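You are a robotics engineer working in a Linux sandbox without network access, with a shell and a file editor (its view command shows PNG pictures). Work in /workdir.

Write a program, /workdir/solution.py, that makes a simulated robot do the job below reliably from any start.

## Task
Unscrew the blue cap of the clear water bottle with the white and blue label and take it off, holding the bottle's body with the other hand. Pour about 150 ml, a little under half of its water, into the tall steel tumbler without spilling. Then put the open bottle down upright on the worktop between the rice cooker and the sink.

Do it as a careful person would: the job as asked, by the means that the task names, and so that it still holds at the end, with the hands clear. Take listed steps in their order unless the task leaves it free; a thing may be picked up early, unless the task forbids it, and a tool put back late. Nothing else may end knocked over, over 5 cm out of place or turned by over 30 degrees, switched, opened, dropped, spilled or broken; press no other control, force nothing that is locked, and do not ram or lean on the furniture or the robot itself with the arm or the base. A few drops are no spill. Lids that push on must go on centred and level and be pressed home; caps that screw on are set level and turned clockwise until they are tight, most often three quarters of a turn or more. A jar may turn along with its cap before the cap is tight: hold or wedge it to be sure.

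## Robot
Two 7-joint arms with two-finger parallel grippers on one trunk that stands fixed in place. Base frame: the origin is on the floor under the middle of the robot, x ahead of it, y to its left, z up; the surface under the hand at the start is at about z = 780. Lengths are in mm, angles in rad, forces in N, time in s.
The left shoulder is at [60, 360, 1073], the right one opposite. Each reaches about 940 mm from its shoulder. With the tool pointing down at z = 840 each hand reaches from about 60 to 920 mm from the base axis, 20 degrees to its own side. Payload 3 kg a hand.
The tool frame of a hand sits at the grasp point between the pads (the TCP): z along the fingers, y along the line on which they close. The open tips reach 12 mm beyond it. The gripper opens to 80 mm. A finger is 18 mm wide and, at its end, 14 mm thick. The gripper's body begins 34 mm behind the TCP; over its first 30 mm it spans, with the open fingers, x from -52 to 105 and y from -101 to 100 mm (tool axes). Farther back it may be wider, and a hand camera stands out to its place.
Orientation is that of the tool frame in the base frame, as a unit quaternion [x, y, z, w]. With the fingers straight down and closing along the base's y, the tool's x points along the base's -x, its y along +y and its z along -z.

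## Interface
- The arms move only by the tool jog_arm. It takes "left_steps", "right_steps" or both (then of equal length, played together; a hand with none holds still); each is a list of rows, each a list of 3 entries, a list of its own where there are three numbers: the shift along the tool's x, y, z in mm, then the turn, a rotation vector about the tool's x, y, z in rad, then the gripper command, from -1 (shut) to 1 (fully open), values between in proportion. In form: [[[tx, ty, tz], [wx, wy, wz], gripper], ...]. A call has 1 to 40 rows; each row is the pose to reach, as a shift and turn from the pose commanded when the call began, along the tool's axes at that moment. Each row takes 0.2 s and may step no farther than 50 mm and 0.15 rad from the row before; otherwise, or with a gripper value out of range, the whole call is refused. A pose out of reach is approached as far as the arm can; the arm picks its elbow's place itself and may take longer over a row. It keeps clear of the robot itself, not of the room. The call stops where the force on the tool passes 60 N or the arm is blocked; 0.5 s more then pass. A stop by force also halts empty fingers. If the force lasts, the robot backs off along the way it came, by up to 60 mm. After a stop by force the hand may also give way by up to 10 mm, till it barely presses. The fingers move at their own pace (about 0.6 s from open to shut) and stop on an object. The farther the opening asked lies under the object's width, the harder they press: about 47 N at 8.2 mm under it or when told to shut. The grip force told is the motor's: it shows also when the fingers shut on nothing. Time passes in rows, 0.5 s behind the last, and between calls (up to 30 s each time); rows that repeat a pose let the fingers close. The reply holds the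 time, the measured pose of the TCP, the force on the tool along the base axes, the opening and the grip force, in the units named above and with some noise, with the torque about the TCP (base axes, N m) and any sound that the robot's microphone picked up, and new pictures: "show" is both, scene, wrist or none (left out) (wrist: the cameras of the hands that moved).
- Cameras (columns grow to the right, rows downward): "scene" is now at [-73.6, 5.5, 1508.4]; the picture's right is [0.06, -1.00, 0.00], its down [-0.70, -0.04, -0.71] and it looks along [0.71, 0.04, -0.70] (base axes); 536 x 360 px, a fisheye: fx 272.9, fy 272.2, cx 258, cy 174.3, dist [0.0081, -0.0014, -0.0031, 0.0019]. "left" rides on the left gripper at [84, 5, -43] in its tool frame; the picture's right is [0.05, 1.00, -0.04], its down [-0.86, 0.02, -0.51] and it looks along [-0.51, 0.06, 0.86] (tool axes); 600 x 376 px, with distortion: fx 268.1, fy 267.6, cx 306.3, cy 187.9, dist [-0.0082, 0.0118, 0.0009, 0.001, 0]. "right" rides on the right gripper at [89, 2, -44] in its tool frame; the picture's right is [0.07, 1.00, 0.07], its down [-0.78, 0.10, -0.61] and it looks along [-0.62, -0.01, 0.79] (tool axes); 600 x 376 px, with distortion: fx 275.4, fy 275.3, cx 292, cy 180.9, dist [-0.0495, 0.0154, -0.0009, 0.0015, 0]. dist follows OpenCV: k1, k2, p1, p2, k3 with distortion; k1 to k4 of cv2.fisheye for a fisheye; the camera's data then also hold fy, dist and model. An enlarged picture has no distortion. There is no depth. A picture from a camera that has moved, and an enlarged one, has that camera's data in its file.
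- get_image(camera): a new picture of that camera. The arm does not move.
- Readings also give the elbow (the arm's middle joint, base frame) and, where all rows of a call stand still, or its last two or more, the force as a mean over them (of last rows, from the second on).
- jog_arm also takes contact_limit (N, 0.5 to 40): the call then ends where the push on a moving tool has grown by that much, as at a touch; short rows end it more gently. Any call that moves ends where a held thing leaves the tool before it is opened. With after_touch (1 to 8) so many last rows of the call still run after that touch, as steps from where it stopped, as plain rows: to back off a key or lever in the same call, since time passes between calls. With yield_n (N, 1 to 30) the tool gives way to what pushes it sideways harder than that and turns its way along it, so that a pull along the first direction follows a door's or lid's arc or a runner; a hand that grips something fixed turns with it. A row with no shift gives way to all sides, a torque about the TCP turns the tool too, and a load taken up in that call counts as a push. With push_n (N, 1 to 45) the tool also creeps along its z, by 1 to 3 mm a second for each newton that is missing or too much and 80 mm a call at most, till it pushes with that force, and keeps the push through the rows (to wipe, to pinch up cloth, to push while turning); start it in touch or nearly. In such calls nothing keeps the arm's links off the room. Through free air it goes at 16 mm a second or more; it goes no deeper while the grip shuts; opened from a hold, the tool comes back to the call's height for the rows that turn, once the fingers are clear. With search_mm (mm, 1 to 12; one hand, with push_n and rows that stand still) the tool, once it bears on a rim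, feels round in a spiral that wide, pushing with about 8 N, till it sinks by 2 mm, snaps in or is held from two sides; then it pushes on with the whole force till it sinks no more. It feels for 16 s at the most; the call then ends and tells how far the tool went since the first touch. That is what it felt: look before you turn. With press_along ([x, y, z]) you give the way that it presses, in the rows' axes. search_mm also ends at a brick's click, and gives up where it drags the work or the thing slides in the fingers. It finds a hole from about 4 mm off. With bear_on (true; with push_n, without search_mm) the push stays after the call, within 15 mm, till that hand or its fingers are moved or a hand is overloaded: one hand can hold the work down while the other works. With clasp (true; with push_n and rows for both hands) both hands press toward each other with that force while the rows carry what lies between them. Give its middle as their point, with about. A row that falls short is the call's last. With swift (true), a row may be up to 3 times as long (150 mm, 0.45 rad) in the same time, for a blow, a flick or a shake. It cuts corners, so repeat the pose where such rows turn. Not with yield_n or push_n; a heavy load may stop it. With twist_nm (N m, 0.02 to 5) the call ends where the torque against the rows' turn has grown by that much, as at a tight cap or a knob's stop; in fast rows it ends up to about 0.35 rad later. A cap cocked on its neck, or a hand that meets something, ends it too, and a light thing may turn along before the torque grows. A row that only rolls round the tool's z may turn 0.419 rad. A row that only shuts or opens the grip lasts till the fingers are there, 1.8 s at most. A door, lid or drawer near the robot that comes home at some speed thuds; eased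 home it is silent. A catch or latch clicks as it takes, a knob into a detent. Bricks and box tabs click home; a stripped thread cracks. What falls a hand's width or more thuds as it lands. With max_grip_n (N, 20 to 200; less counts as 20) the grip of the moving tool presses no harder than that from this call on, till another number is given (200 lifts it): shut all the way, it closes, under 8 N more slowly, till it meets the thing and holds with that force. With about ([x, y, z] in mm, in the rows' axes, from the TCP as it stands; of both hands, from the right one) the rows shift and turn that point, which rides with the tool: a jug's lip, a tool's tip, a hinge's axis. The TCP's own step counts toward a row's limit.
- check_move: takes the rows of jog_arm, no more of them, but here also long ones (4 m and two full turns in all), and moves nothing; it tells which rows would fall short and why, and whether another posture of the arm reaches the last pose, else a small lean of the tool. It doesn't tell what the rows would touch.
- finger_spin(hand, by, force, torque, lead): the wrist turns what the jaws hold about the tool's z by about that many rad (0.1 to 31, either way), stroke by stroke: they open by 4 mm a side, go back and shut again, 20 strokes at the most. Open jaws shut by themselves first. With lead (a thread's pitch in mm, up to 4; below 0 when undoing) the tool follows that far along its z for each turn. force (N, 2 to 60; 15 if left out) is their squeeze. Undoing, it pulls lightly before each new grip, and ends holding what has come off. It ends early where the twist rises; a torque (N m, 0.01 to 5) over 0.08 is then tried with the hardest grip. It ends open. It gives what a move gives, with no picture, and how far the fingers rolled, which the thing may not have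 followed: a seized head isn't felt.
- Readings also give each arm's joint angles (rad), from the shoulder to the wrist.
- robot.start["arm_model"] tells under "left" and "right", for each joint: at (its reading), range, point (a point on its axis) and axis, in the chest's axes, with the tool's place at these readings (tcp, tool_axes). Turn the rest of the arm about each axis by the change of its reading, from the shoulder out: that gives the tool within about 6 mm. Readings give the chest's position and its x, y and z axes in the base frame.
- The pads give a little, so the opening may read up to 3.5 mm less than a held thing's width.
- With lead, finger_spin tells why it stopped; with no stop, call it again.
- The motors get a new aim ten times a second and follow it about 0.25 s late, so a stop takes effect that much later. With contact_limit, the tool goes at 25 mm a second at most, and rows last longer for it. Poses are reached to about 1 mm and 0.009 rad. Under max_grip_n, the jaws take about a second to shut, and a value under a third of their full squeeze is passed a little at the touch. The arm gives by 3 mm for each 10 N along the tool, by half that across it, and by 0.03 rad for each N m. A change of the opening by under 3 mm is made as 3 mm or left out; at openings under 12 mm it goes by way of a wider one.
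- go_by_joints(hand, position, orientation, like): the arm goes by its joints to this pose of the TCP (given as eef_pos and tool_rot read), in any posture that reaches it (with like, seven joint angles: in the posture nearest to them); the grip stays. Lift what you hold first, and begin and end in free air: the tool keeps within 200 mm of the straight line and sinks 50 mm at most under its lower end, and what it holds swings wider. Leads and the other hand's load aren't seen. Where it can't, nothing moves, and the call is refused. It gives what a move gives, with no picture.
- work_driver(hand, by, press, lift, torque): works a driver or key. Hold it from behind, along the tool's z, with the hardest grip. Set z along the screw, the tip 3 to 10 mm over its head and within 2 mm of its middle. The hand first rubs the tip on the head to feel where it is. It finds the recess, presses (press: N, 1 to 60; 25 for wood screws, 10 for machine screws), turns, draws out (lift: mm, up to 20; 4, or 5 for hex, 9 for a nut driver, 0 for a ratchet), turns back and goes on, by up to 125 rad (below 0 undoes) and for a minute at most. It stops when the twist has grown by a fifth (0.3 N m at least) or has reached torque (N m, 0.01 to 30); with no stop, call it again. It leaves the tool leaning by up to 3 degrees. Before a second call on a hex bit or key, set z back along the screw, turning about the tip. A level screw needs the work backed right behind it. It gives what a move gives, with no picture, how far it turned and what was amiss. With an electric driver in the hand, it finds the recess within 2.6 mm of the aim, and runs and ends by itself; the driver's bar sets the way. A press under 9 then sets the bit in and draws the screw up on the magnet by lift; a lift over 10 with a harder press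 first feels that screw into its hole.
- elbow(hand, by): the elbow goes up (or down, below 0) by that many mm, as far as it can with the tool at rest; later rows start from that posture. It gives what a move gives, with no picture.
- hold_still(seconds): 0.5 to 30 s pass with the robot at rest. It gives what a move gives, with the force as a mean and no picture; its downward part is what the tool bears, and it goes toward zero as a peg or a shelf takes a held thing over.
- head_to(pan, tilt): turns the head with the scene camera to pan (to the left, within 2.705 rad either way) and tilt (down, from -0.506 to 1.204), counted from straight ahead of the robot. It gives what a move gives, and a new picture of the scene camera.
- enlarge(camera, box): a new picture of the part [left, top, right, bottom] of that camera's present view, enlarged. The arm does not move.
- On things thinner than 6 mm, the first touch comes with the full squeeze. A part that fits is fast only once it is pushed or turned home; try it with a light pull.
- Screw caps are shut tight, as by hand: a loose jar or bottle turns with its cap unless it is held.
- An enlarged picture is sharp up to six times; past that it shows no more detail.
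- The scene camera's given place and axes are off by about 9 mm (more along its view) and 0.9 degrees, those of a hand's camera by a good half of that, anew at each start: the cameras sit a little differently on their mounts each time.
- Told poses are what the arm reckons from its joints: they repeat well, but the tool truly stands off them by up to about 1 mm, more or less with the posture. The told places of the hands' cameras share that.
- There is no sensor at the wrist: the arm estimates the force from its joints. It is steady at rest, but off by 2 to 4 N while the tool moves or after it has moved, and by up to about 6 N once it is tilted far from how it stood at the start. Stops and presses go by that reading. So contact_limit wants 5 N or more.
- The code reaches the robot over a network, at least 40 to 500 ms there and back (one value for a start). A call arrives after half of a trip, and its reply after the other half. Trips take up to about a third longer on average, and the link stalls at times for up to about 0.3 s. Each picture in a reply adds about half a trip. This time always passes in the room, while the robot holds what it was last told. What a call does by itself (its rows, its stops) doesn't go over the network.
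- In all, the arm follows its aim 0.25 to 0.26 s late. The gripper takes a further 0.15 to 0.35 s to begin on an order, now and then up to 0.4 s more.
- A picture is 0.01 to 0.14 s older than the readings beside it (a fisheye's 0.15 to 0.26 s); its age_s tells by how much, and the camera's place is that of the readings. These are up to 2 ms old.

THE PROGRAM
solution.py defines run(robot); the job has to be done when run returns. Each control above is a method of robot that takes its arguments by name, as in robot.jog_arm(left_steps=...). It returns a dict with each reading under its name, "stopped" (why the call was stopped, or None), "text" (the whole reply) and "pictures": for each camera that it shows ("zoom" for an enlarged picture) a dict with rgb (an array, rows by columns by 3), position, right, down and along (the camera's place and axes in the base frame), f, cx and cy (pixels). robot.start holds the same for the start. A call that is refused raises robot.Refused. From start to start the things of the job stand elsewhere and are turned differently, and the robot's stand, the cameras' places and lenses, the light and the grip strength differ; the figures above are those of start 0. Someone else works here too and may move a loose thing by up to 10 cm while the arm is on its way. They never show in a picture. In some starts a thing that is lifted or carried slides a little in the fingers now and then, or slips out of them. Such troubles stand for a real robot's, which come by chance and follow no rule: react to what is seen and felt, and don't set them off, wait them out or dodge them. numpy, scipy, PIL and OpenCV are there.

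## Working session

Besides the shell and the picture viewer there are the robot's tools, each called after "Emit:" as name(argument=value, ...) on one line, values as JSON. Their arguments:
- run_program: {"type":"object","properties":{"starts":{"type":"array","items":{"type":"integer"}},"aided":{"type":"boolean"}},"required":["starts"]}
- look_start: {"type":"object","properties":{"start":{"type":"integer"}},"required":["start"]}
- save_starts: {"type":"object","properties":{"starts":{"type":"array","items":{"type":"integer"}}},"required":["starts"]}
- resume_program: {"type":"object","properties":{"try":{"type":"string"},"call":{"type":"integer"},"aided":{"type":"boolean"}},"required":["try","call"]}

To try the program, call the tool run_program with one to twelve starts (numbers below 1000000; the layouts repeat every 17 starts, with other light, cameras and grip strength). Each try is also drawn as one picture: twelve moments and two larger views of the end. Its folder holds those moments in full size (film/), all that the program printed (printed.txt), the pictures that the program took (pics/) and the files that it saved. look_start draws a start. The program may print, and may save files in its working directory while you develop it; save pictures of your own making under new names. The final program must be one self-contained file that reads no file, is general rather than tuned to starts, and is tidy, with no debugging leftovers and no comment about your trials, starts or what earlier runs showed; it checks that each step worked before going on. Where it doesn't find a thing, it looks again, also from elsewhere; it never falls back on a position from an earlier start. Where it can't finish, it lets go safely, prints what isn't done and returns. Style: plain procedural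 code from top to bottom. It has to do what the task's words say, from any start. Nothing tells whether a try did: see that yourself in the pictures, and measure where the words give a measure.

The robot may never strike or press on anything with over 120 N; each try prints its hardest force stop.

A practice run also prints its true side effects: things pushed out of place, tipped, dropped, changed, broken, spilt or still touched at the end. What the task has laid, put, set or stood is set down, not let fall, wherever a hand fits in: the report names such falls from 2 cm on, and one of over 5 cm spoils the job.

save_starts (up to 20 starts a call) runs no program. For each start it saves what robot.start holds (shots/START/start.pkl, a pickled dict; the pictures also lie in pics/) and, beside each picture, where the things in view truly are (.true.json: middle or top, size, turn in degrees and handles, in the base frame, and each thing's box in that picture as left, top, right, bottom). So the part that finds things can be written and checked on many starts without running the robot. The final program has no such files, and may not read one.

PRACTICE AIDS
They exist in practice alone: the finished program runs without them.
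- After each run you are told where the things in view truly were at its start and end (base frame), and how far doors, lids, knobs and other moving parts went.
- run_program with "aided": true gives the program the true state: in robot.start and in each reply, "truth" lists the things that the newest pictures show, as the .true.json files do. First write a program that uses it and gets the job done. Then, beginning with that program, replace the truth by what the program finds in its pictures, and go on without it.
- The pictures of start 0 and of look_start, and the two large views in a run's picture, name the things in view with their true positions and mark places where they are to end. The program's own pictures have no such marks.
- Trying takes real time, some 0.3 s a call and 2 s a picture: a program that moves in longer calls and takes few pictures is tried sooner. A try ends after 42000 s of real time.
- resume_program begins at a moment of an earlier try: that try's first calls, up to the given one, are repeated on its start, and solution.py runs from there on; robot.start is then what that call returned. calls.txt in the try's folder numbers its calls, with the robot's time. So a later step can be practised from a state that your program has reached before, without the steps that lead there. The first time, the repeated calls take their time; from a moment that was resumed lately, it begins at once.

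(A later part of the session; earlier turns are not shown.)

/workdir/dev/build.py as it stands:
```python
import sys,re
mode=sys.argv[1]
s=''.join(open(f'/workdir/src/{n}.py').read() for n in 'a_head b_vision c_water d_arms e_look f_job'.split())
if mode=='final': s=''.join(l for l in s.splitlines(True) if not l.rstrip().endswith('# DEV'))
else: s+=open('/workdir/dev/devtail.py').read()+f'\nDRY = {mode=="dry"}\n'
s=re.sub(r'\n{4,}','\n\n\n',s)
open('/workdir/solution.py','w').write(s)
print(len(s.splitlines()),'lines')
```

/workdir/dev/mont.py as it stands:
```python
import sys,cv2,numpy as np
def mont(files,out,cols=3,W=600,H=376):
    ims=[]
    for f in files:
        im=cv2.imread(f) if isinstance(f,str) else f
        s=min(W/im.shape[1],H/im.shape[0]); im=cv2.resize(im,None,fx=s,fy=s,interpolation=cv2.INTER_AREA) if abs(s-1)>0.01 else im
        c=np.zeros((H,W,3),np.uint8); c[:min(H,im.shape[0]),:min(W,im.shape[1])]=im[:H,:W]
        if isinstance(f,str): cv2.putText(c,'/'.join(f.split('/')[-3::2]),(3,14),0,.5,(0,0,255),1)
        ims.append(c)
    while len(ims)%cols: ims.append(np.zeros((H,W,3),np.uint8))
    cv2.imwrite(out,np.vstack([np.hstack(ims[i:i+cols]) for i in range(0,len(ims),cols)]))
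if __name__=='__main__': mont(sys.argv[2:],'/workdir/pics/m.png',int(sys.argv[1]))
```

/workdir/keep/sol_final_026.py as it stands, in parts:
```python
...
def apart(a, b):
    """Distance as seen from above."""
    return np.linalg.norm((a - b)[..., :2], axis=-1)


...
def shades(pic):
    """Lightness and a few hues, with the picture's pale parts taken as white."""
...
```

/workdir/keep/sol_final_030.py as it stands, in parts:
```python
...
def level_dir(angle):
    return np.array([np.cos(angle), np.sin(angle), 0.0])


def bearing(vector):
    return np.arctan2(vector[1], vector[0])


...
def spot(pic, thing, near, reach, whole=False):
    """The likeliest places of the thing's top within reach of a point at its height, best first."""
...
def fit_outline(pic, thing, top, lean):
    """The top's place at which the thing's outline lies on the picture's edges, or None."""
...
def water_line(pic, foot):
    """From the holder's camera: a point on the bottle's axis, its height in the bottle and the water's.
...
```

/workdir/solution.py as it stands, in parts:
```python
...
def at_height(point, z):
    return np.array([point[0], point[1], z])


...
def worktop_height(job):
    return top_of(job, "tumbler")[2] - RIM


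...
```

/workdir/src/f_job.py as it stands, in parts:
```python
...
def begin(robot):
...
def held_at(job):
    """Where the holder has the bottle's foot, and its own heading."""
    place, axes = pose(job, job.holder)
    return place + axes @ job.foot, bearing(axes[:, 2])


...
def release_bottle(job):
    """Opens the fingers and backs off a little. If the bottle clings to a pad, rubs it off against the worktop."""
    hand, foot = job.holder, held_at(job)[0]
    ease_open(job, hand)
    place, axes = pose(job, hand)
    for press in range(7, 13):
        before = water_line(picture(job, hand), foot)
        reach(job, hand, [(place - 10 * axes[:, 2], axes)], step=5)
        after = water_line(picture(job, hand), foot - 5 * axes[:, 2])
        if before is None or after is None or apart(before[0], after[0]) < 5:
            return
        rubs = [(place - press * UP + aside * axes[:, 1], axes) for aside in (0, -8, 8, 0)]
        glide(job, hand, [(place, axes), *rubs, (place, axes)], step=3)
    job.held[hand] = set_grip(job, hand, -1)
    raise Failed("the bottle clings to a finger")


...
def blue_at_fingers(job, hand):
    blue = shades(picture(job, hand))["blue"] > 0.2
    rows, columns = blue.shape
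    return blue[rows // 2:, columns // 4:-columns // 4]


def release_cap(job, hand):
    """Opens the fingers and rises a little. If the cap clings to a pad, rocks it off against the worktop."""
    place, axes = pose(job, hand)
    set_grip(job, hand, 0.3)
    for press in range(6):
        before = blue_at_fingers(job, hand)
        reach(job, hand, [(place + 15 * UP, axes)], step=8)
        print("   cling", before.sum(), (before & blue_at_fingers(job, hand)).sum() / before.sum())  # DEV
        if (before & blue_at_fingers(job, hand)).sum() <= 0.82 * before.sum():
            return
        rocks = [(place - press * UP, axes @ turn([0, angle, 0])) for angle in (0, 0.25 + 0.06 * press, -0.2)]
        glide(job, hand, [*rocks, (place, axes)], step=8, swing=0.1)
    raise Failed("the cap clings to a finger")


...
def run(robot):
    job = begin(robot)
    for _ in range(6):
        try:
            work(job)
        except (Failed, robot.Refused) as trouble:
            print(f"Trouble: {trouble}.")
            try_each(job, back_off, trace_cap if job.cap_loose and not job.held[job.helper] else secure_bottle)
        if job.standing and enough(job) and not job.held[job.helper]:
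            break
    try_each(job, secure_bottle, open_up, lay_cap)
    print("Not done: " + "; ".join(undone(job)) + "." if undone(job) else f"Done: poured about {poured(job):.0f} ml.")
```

View /workdir/pics/a.png

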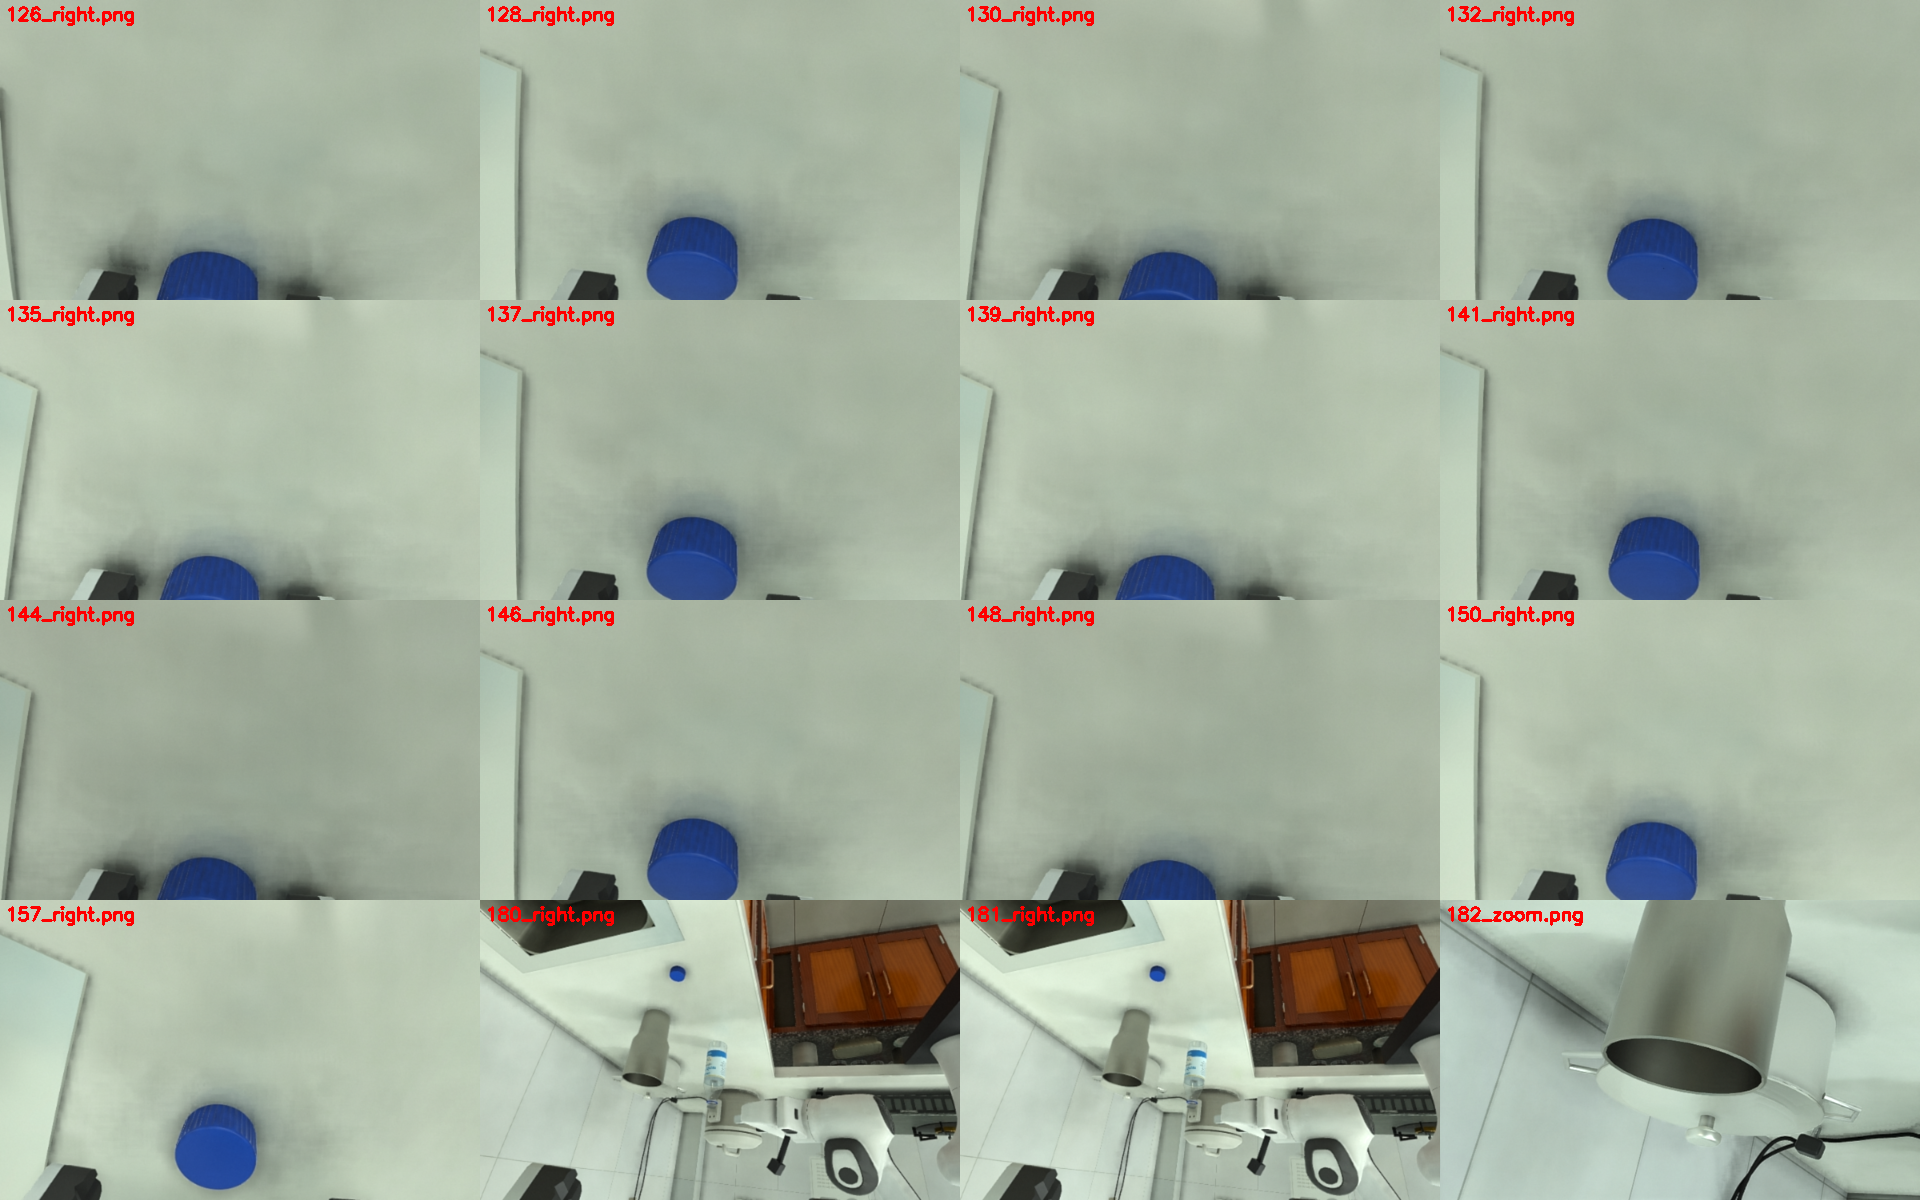

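View /workdir/pics/b.png

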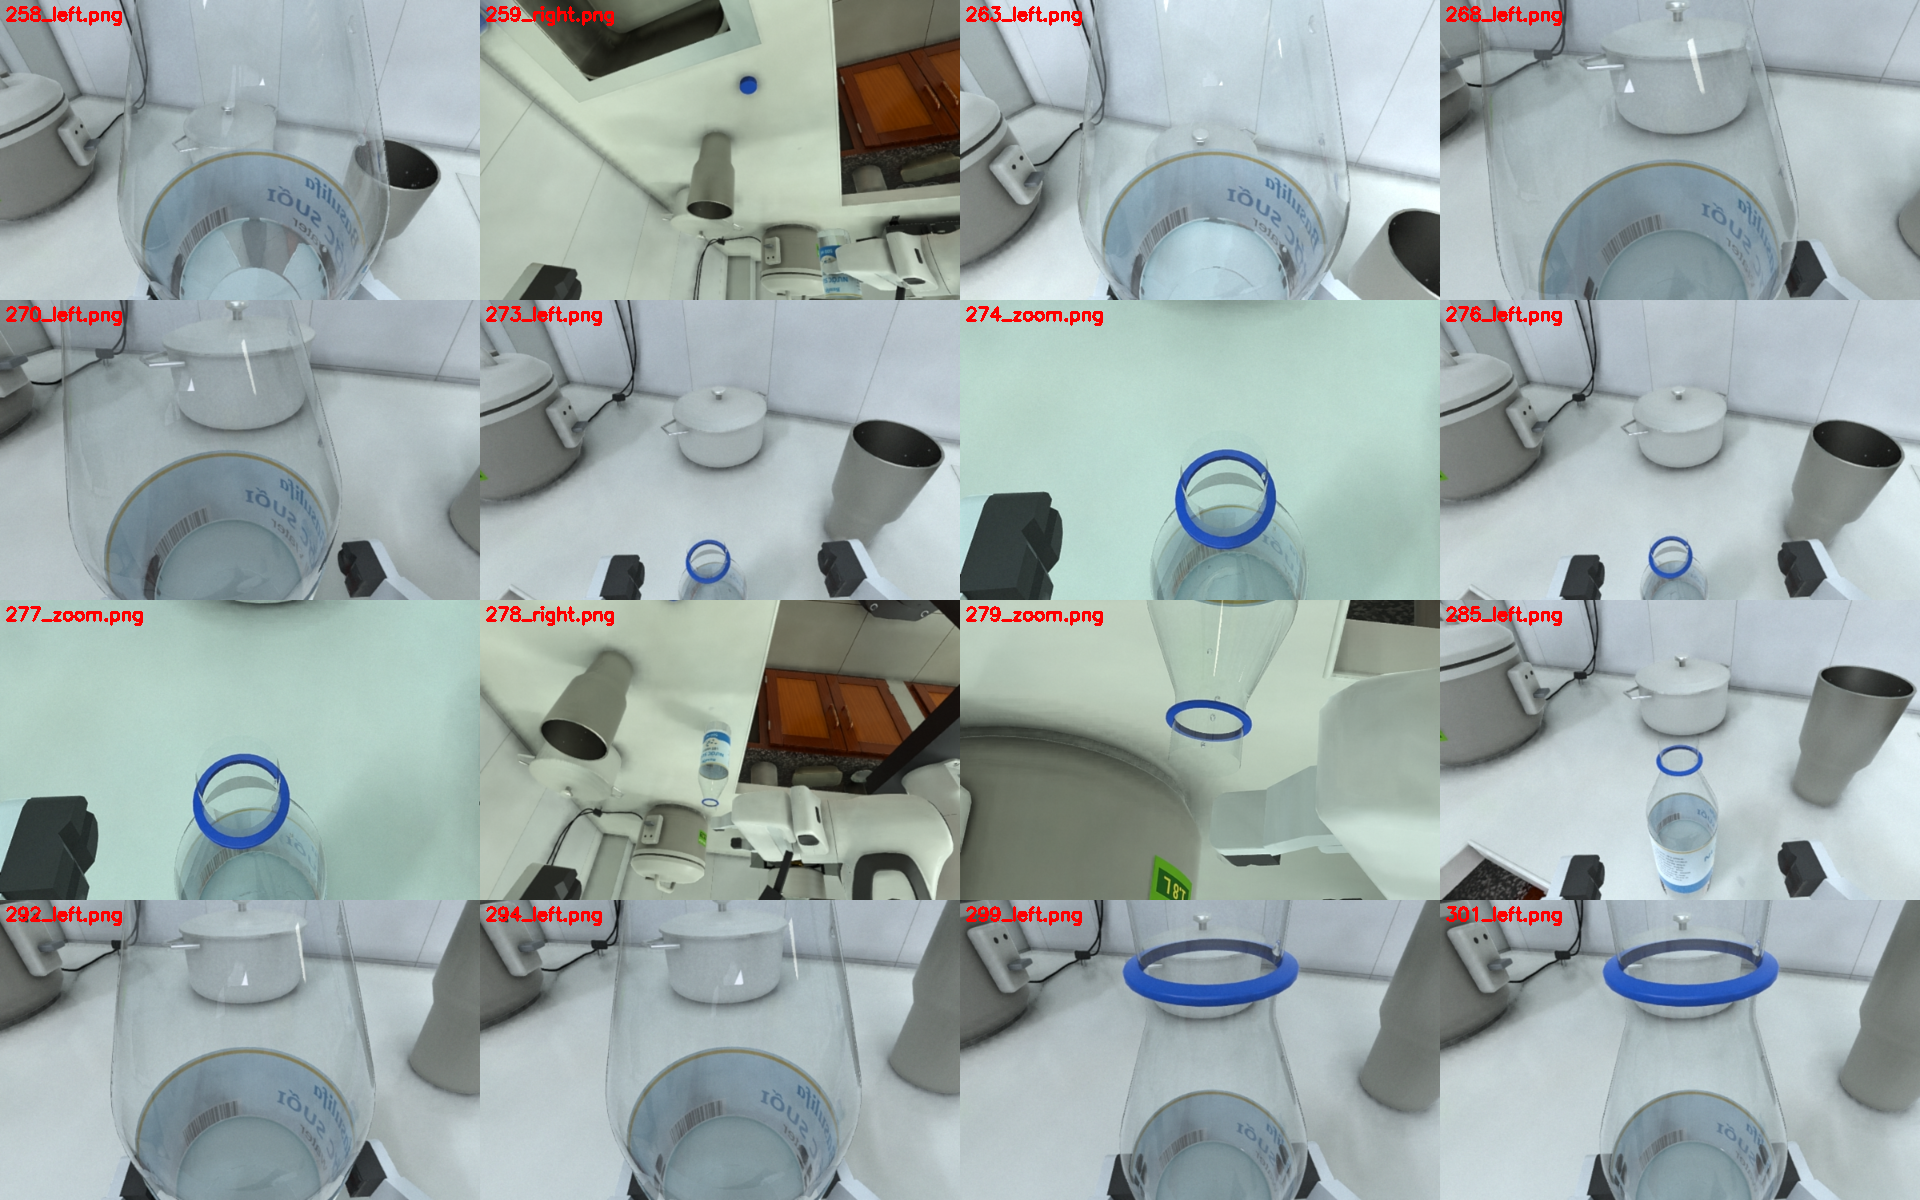

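```bash
cd /workdir && cat > dev/rel.py <<'E'
import sys,glob,json,cv2,numpy as np,importlib.util
np.set_printoptions(precision=1,suppress=True,linewidth=200)
sp=importlib.util.spec_from_file_location('S','/workdir/keep/sol_final_030.py'); S=importlib.util.module_from_spec(sp); sp.loader.exec_module(S)
def load(f):
    p=json.load(open(f[:-4]+'.json')); p={k:(np.array(v) if isinstance(v,list) else v) for k,v in p.items()}; p['rgb']=cv2.imread(f)[...,::-1]; p['n']=int(f.split('/')[-1][:3]); p['cam']=f.split('_')[-1][:-4]; return p
def pic(d,n): return load(glob.glob(f'/workdir/runs/{d}/pics/{n:03d}_*.png')[0])
def wl(p):
    h=S.level_dir(S.bearing(p['along']))
    return S.water_line(p,p['position']+h*48-S.UP*165),h
if __name__=='__main__':
    d=sys.argv[1]
    for n in map(int,sys.argv[2:]):
        p=pic(d,n)
        if p['cam']=='zoom':
            g=S.spot(p,'ring',np.array([740,240,982.]),150); print(n,'ring',g[:1],S.fit_outline(p,'ring',g[0],np.eye(3)) if g else None)
        else: print(n,p['position'],p['along'].round(2).tolist(),wl(p)[0])
E
python3 dev/rel.py 031_start5001 82 84 89 169 171 176 208 210 214 258 263 268 270 274 277 286 292 294 306 308 312 340 345 347 351; cat dev/exp_cling.py | head -60; grep -l -i "cling" runs/*/printed.txt
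```

```text
82 [723.1 -98.8 962.4] [0.78, 0.13, -0.61] (array([765.6, -95.3, 895.7]), None, None)
84 [ 713.  -100.6  962.3] [0.78, 0.13, -0.61] (array([765.3, -95.3, 896.1]), None, None)
89 ring [] None
169 [728.  220.5 942.8] [0.72, 0.32, -0.61] (array([768.1, 236.6, 896. ]), None, None)
171 [719.8 215.8 942.8] [0.72, 0.32, -0.61] (array([767.9, 236.5, 895.9]), None, None)
176 ring [array([764., 234., 982.])] [767.1 236.  979.8]
208 [726.6 221.8 962.4] [0.73, 0.32, -0.61] (array([768.7, 237.1, 895.8]), None, None)
210 [717.2 217.7 962.3] [0.73, 0.32, -0.61] (array([768.2, 236.9, 896.2]), None, None)
214 ring [array([766., 236., 982.])] [766.9 236.3 980.1]
258 [ 624.3  156.2 1150.3] [0.73, 0.31, -0.61] (array([ 665.3,  171.3, 1092.5]), 120.0, np.float64(81.0))
263 [ 729.2  220.9 1150.3] [0.73, 0.32, -0.61] (array([ 770. ,  236.1, 1092.6]), 120.0, np.float64(81.25))
268 [729.7 220.7 941.5] [0.72, 0.33, -0.61] (array([760.8, 242.4, 883.7]), 120.0, np.float64(76.5))
270 [720.8 216.1 941.6] [0.72, 0.33, -0.61] (array([756.8, 241.1, 883.8]), 120.0, np.float64(81.25))
274 ring [array([686., 206., 982.])] [686.  206.1 982.4]
277 ring [array([684., 210., 982.])] [685.1 210.8 981.7]
286 ring [array([682., 210., 982.])] [685.4 211.4 978.1]
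292 [645.6 193.4 941.6] [0.72, 0.32, -0.61] (array([686.3, 211.8, 883.6]), 120.0, np.float64(76.5))
294 [645.3 193.8 941.7] [0.72, 0.32, -0.61] (array([689.3, 211.1, 881.6]), 120.0, np.float64(75.25))
306 [645.6 193.4 968.9] [0.72, 0.32, -0.61] None
308 [636.8 189.5 968.9] [0.72, 0.32, -0.61] None
312 ring [array([686., 206., 982.])] [688.  208.1 979.4]
340 [729.2 221.3 975.5] [0.73, 0.32, -0.61] (array([772.1, 237.6, 914.7]), 120.0, np.float64(80.0))
345 [729.5 220.8 942.5] [0.72, 0.32, -0.61] (array([770.2, 237.6, 883.8]), 120.0, np.float64(76.75))
347 [720.4 216.  942.3] [0.72, 0.32, -0.61] (array([770.4, 237.6, 883.9]), 120.0, np.float64(76.75))
351 ring [array([768., 236., 982.])] [769.2 237.  979.9]
import io,contextlib
h='left'
def show(robot,tag):
    r=robot.get_image(camera='left'); NOW.update(r); t=truth('water bottle'); p,R=pose('left')
    print('   ',tag,t and (t['centre'],t.get('tilt'),t.get('yaw'),((np.array(t['centre'])-p)@R).round(1).tolist()),NOW[h+'_contact_force'],NOW[h+'_grip_width'])
    return np.array(t['centre'])
def T(v): return Rot.from_rotvec(v).as_matrix()
def go(robot,poses,grip=1,**k):
    with contextlib.redirect_stdout(io.StringIO()): r=glide(robot,h,poses,grip,**k)
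    if r['stopped'] and 'asked' not in r['stopped']: print(r['stopped'][:90])
def run(robot):
    NOW.update(robot.start)
    ws=np.linspace(NOW[h+'_grip_width'],80,6)[1:]
    p,R=pose(h)
    for m,d in ORDER:
        print('MOVE',m,d); q=p-d*UP
        if m=='ease': call(robot,'jog_arm',left_steps=[[[0,0,0],[0,0,0],w/40-1] for w in np.repeat(ws,3)]); continue
        if m=='hard': call(robot,'jog_arm',left_steps=[[[0,0,0],[0,0,0],-1]]*3,max_grip_n=200); show(robot,m); call(robot,'jog_arm',left_steps=[[[0,0,0],[0,0,0],1]]*3)
        if m=='jerk': go(robot,[(p+20*UP,R)],step=40); show(robot,'jerk'); go(robot,[(p,R)],step=4)
        mid={'pitch':[(q,R@T([0,a,0])) for a in (0.1,-0.1,0)],'roll':[(q,R@T([0,0,a])) for a in (0.08,-0.08,0)],
             'yaw':[(q,R@T([a,0,0])) for a in (0.2,-0.2,0)],'back':[(q-10*R[:,2],R),(q,R)],'side':[(q+a*R[:,1],R) for a in (-8,8,0)]}.get(m,[(q,R)]*3)
        if d: go(robot,[(q,R)]+mid+[(p,R)],step=3,turn=0.04); show(robot,m)
        go(robot,[(p+10*UP,R)],step=4)
        if show(robot,'test')[2]<880: break
        go(robot,[(p,R)],step=4)
    else: return print('STILL STUCK')
    print('FREE after',m)
    go(robot,[(pose(h)[0]-60*R[:,2],R)],step=10)
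    show(robot,'back')
runs/016_start118/printed.txt
runs/017_start118/printed.txt
runs/027_start26/printed.txt
runs/031_start5001/printed.txt
```

```bash
cd /workdir && python3 dev/mont.py 3 runs/031_start5001/pics/{263,268,270,340,345,347}_left.png
```

```text
(no output)
```

View /workdir/pics/m.png

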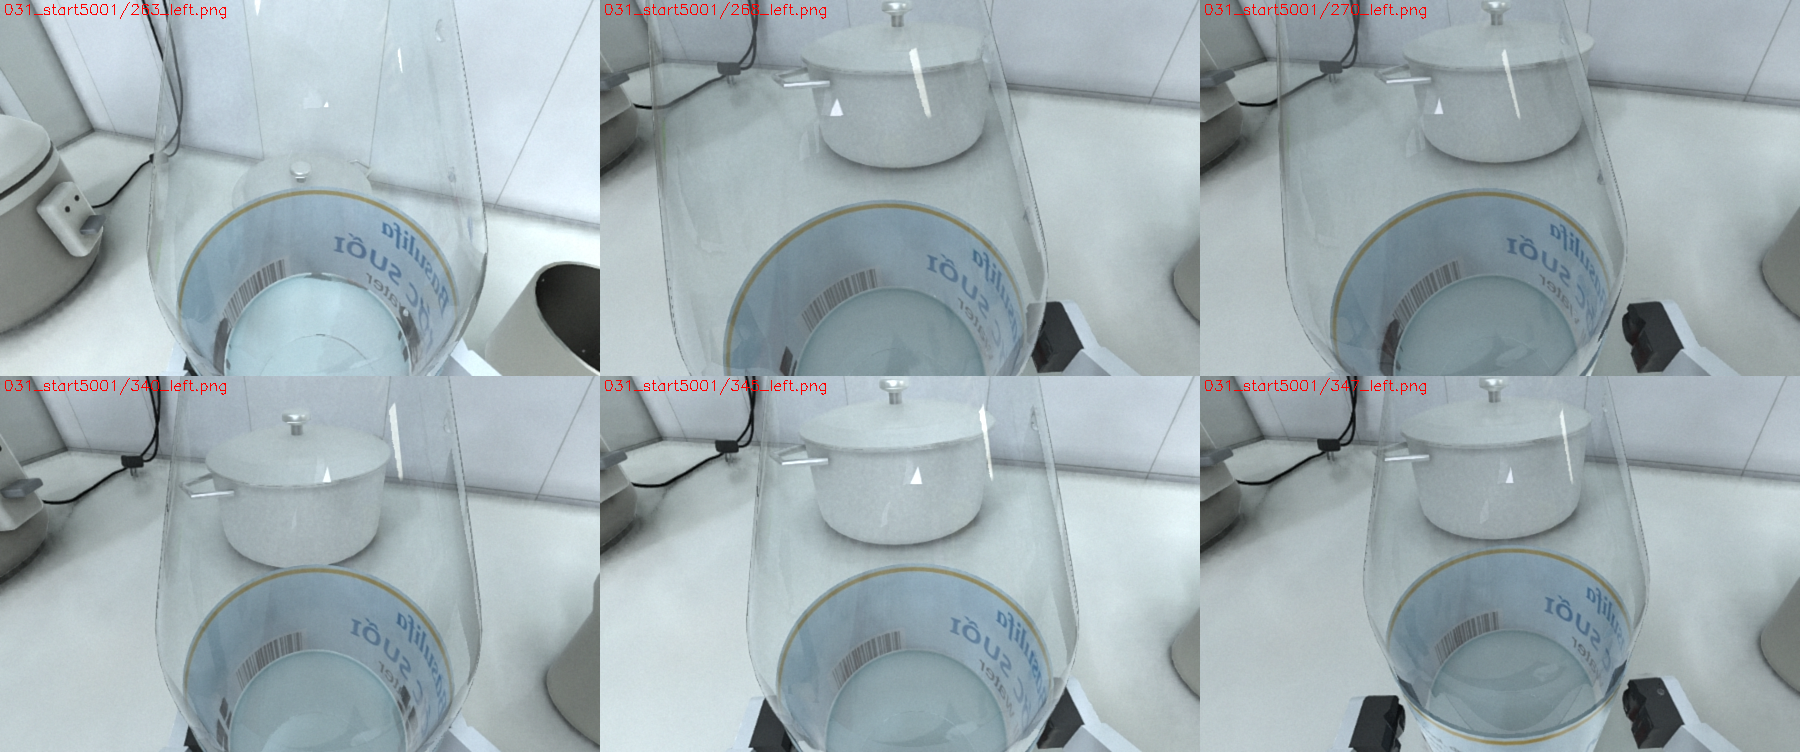

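```bash
cd /workdir && grep -n -A16 "^def release_bottle" keep/sol_final_026.py; cat runs/027_start26/printed.txt runs/016_start118/printed.txt | tail; cat > dev/relstat.py <<'E'
import sys; sys.path.insert(0,'/workdir/dev')
from rel import *
from multiprocessing import Pool
def one(d):
    st=int(d.split('start')[-1]); helper='left' if st%17 in (0,2) else 'right'; holder='right' if helper=='left' else 'left'
    P=[load(f) for f in sorted(glob.glob(d+'/pics/[0-9][0-9][0-9]_*.png')) if f.endswith(('_left.png','_right.png'))]
    out=[];caps=[]
    for a,b in zip(P,P[1:]):
        v=b['position']-a['position']
        if a['cam']==b['cam']==holder and 8<np.linalg.norm(v)<12 and abs(v[2])<3 and a['position'][2]<1000:
            (x,h),(y,_)=wl(a),wl(b)
            out.append(None if x is None or y is None else (a['n'],round(float((x[0]-y[0])@h),1),round(float(S.apart(x[0],y[0])),1)))
        if a['cam']==b['cam']==helper and 12<v[2]<18 and S.apart(v,0*v)<8 and a['position'][2]<900:
            def m(p):
                bl=S.shades(p)['blue']>0.2; r,c=bl.shape; return bl[r//2:,c//4:-c//4]
            x,y=m(a),m(b); caps.append((int(x.sum()),round((x&y).sum()/max(x.sum(),1),2),round((x&y).sum()/max((x|y).sum(),1),2)))
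    return d.split('/')[-1],out,[tuple(map(float,c)) for c in caps]
ds=[d for r in sys.argv[1:] for d in sorted(glob.glob(f'/workdir/runs/{r}_*'))]
with Pool(4) as p:
    for r in p.imap(one,ds): print(*r)
E
OMP_NUM_THREADS=1 timeout 560 python3 dev/relstat.py 016 017 018 026 027 028 029 030 031
```

```text
856:def release_bottle(job):
857-    """Opens the fingers and backs off a little. If the bottle clings to a pad, rubs it off against the worktop."""
858-    hand, foot = job.holder, held_at(job)[0]
859-    ease_open(job, hand)
860-    place, axes = pose(job, hand)
861-    for press in range(7, 13):
862-        before = water_line(picture(job, hand), foot)
863-        reach(job, hand, [(place - 10 * axes[:, 2], axes)], step=5)
864-        after = water_line(picture(job, hand), foot - 5 * axes[:, 2])
865-        if before is None or after is None or apart(before[0], after[0]) < 6:
866-            return
867-        rubs = [(place - press * UP + aside * axes[:, 1], axes) for aside in (0, -8, 8, 0)]
868-        glide(job, hand, [(place, axes), *rubs, (place, axes)], step=3)
869-    job.held[hand] = set_grip(job, hand, -1)
870-    raise Failed("the bottle clings to a finger")
871-
872-
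  File "solution.py", line 100, in run
    G[0]=-1; st('  shut',max_grip_n=25)
             ~~^^^^^^^^^^^^^^^^^^^^^^^^
  File "solution.py", line 79, in st
    return tell(tag)
  File "solution.py", line 81, in tell
    t=truth('water bottle cap'); p,R=pose(h); rel=R.T@(np.array(t['centre'])-p)
                                                                ~^^^^^^^^^^
TypeError: 'NoneType' object is not subscriptable
016_start118 [] []
017_start118 [] []
018_start103 [] [(6383.0, 0.47, 0.33)]
018_start104 [] []
018_start115 [] [(9059.0, 0.99, 0.99), (7290.0, 0.49, 0.35)]
018_start118 [] [(7857.0, 0.99, 0.99), (8125.0, 0.52, 0.39)]
018_start120 [] [(8568.0, 0.43, 0.3)]
018_start123 [] [(7366.0, 0.47, 0.35)]
018_start124 [] [(8864.0, 0.51, 0.4)]
018_start125 [] [(7509.0, 0.48, 0.36)]
018_start126 [] [(8964.0, 0.49, 0.38)]
018_start127 [] [(7923.0, 0.49, 0.35)]
018_start128 [] [(9046.0, 0.5, 0.39)]
018_start136 [] [(6221.0, 0.48, 0.37)]
026_start200 [(120, -0.0, 0.2)] [(4920.0, 0.48, 0.37)]
026_start201 [(121, -0.1, 0.1)] [(5768.0, 0.46, 0.34)]
026_start202 [(119, 0.1, 0.2)] [(8807.0, 0.49, 0.36)]
026_start203 [(81, -0.4, 0.4), (163, -0.1, 0.1)] [(8361.0, 0.48, 0.36)]
026_start204 [(121, -0.7, 2.2)] [(6115.0, 0.5, 0.38)]
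026_start205 [(134, -0.0, 0.2)] [(7109.0, 0.43, 0.28)]
026_start206 [(123, 0.1, 0.2)] [(9030.0, 0.45, 0.34)]
026_start207 [(122, 0.1, 0.2)] [(7196.0, 0.64, 0.44)]
026_start208 [(121, 0.3, 0.3)] [(7521.0, 0.5, 0.39)]
026_start209 [(80, 0.1, 0.3), (160, 0.3, 0.5)] [(7815.0, 0.59, 0.42)]
026_start210 [(122, -0.1, 0.2)] [(7677.0, 0.46, 0.35)]
026_start211 [(126, -0.0, 0.1)] [(7726.0, 0.99, 0.99), (8218.0, 0.48, 0.36)]
027_start17 [(144, 0.4, 0.4)] [(7252.0, 0.46, 0.34)]
027_start19 [(132, -0.1, 0.2)] [(8110.0, 0.49, 0.38)]
027_start20 [(115, -0.0, 0.0), (177, -0.2, 0.2)] []
027_start21 [(136, 0.5, 0.5)] [(8775.0, 0.51, 0.4)]
027_start22 [(162, 0.3, 0.3)] []
027_start23 [(140, -0.7, 0.7)] [(10664.0, 0.5, 0.39)]
027_start24 [(141, 0.1, 0.1)] [(8260.0, 0.43, 0.32)]
027_start25 [(121, 0.2, 0.3)] [(6997.0, 0.48, 0.37)]
027_start26 [(136, 0.0, 0.3), (203, 0.5, 0.7)] [(7981.0, 0.99, 0.99), (7987.0, 0.99, 0.99), (7992.0, 0.99, 0.99), (7978.0, 0.99, 0.99), (7970.0, 0.99, 0.99), (8000.0, 0.99, 0.99)]
027_start27 [(88, 0.1, 0.2), (185, 0.3, 0.3)] [(7242.0, 0.48, 0.36)]
027_start28 [(86, -0.0, 0.0), (190, -0.5, 0.6)] [(8377.0, 0.57, 0.39)]
027_start29 [(196, 0.1, 0.2)] [(8651.0, 0.44, 0.33)]
028_start104 [(126, 0.5, 0.5)] [(6353.0, 0.44, 0.32)]
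028_start127 [(125, 0.1, 0.1)] [(7697.0, 0.54, 0.39)]
028_start17 [(137, 0.1, 0.2)] []
028_start18 [(129, 0.0, 0.3)] []
028_start20 [(136, 0.3, 0.4)] [(5925.0, 0.82, 0.5)]
028_start203 [(127, 0.7, 0.7)] [(7590.0, 0.56, 0.39)]
028_start209 [(125, 0.2, 0.2)] [(8337.0, 0.5, 0.35)]
028_start22 [(141, 0.3, 0.5)] [(11378.0, 0.51, 0.41)]
028_start26 [(135, 0.0, 0.0)] [(6913.0, 0.54, 0.42)]
028_start27 [(114, -0.0, 0.0)] []
028_start29 [(81, -3.3, 3.7), (163, 0.1, 0.5)] [(8695.0, 0.51, 0.4)]
028_start31 [(122, -0.0, 0.2)] [(11049.0, 0.61, 0.45)]
029_start212 [(123, -0.1, 0.2)] [(8332.0, 0.46, 0.34)]
029_start213 [(128, -0.2, 0.2)] [(7990.0, 0.53, 0.41)]
029_start214 [(122, 0.6, 0.6)] [(6409.0, 0.47, 0.34)]
029_start215 [(123, 8.9, 8.9), (125, -3.4, 7.3), (127, 0.1, 0.3)] [(10576.0, 0.46, 0.35)]
029_start216 [None, (119, 0.3, 0.3), (200, -0.3, 0.4)] [(9769.0, 0.49, 0.37)]
029_start219 [(125, -0.2, 0.2)] [(7356.0, 0.47, 0.36)]
029_start221 [(124, 0.4, 0.4)] [(7613.0, 0.49, 0.37)]
029_start222 [(139, 0.3, 0.3)] [(6649.0, 0.43, 0.27)]
029_start223 [(125, 0.1, 0.1)] [(5661.0, 0.46, 0.34)]
029_start239 [(166, -0.0, 0.2)] [(8205.0, 0.99, 0.98)]
029_start27 [(137, 5.6, 5.7), (140, -4.2, 8.4), (142, -0.2, 0.3)] []
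029_start30 [None] [(7794.0, 0.47, 0.36)]
030_start306 [None, (162, 0.2, 0.2)] [(7871.0, 0.59, 0.43)]
030_start307 [(130, -0.2, 0.5)] [(6014.0, 0.5, 0.3)]
030_start308 [(122, 0.2, 0.3)] [(6456.0, 0.45, 0.33)]
030_start309 [(122, 0.4, 0.4)] [(7783.0, 0.46, 0.35)]
030_start310 [(123, 0.1, 0.2)] [(6480.0, 0.51, 0.4)]
030_start311 [None, (153, 0.0, 0.1)] [(8440.0, 0.54, 0.39)]
030_start312 [(123, -0.1, 0.1)] [(9240.0, 0.51, 0.39)]
030_start313 [(123, -0.2, 0.2)] [(6566.0, 0.49, 0.37)]
030_start314 [(80, -0.2, 0.4), (150, -0.2, 0.3)] [(8216.0, 0.53, 0.43)]
030_start315 [(123, 0.0, 0.1)] [(5970.0, 0.46, 0.34)]
030_start316 [(77, -0.3, 0.4), (115, -0.2, 0.2), (195, -0.1, 0.2)] [(5924.0, 0.5, 0.37)]
030_start317 [(120, 0.3, 0.4)] [(7265.0, 0.51, 0.39)]
031_start12345 [(123, 0.1, 0.1)] [(5088.0, 0.54, 0.43)]
031_start250001 [(121, 0.5, 0.6)] [(7895.0, 0.48, 0.37)]
031_start318 [(127, -0.5, 0.6)] [(6663.0, 0.9, 0.87), (6401.0, 0.48, 0.38)]
031_start319 [(125, -0.4, 0.4)] []
031_start320 [(123, -0.4, 0.4)] [(7984.0, 0.49, 0.37)]
031_start321 [(121, 0.2, 0.4)] [(6789.0, 0.46, 0.35)]
031_start322 [(123, -0.4, 0.4)] [(6550.0, 0.49, 0.37)]
031_start40404 [(77, 0.2, 0.3), (158, 0.0, 0.1)] [(8239.0, 0.45, 0.34)]
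031_start5001 [(82, 0.4, 0.4), (169, 0.2, 0.2), (208, 0.5, 0.5), (268, 4.2, 4.2), None, (345, -0.1, 0.2)] [(6302.0, 0.89, 0.52)]
031_start7777 [(79, -0.2, 0.2), (157, 0.1, 0.2)] [(6293.0, 0.48, 0.35)]
031_start777777 [(77, 0.1, 0.3), (158, 0.3, 0.4)] [(5513.0, 0.51, 0.39)]
031_start98765 [(121, -0.3, 0.4)] [(10382.0, 0.51, 0.39)]
```

```bash
cd /workdir && grep -n "cling" runs/029_start239/log.txt; python3 - <<'E'
p='src/f_job.py'
s=open(p).read()
def sub(a,b):
    global s
    assert s.count(a)==1,(a,s.count(a))
    s=s.replace(a,b)
sub("    hand, foot = job.holder, held_at(job)[0]\n    ease_open","    hand, foot = job.holder, at_height(held_at(job)[0], worktop_height(job))\n    ease_open")
sub("apart(before[0], after[0]) < 5:","apart(before[0], after[0]) < 2:")
import re
i=s.index('        print("   cling"'); j=s.index("\n",i)+1
s=s[:i]+s[j:]
sub("        if (before & blue_at_fingers(job, hand)).sum() <= 0.82 * before.sum():\n",
    "        after = blue_at_fingers(job, hand)\n"
    '        print("   cling", before.sum(), (before & after).sum() / (before | after).sum())  # DEV\n'
    "        if (before & after).sum() <= 0.68 * (before | after).sum():\n")
sub("    job = begin(robot)\n    for _ in range(6):","    job = begin(robot)\n    for _ in range(8):")
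open(p,'w').write(s)
E
python3 dev/build.py final; diff keep/sol_final_030.py solution.py; ls runs/029_start239/pics | grep right.png | tr '\n' ' '
```

```text
131:   cling 8205 0.9851310176721512
136:   cling 8351 0.9730571189079152
143:   cling 8394 0.9699785561115082
151:   cling 8385 0.9726893261776983
157:   cling 8365 0.9622235505080693
161:   cling 7934 0.26682631711620874
1194 lines
865c865
<     hand, foot = job.holder, held_at(job)[0]
---
>     hand, foot = job.holder, at_height(held_at(job)[0], worktop_height(job))
872c872
<         if before is None or after is None or apart(before[0], after[0]) < 5:
---
>         if before is None or after is None or apart(before[0], after[0]) < 2:
1051c1051,1052
<         if (before & blue_at_fingers(job, hand)).sum() <= 0.82 * before.sum():
---
>         after = blue_at_fingers(job, hand)
>         if (before & after).sum() <= 0.68 * (before | after).sum():
1184c1185
<     for _ in range(6):
---
>     for _ in range(8):
000_right.png 009_right.png 010_right.png 015_right.png 042_right.png 044_right.png 053_right.png 072_right.png 076_right.png 098_right.png 100_right.png 101_right.png 103_right.png 105_right.png 106_right.png 109_right.png 111_right.png 112_right.png 114_right.png 116_right.png 117_right.png 120_right.png 122_right.png 123_right.png 125_right.png 127_right.png 128_right.png 132_right.png 143_right.png 146_right.png 156_right.png 
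```

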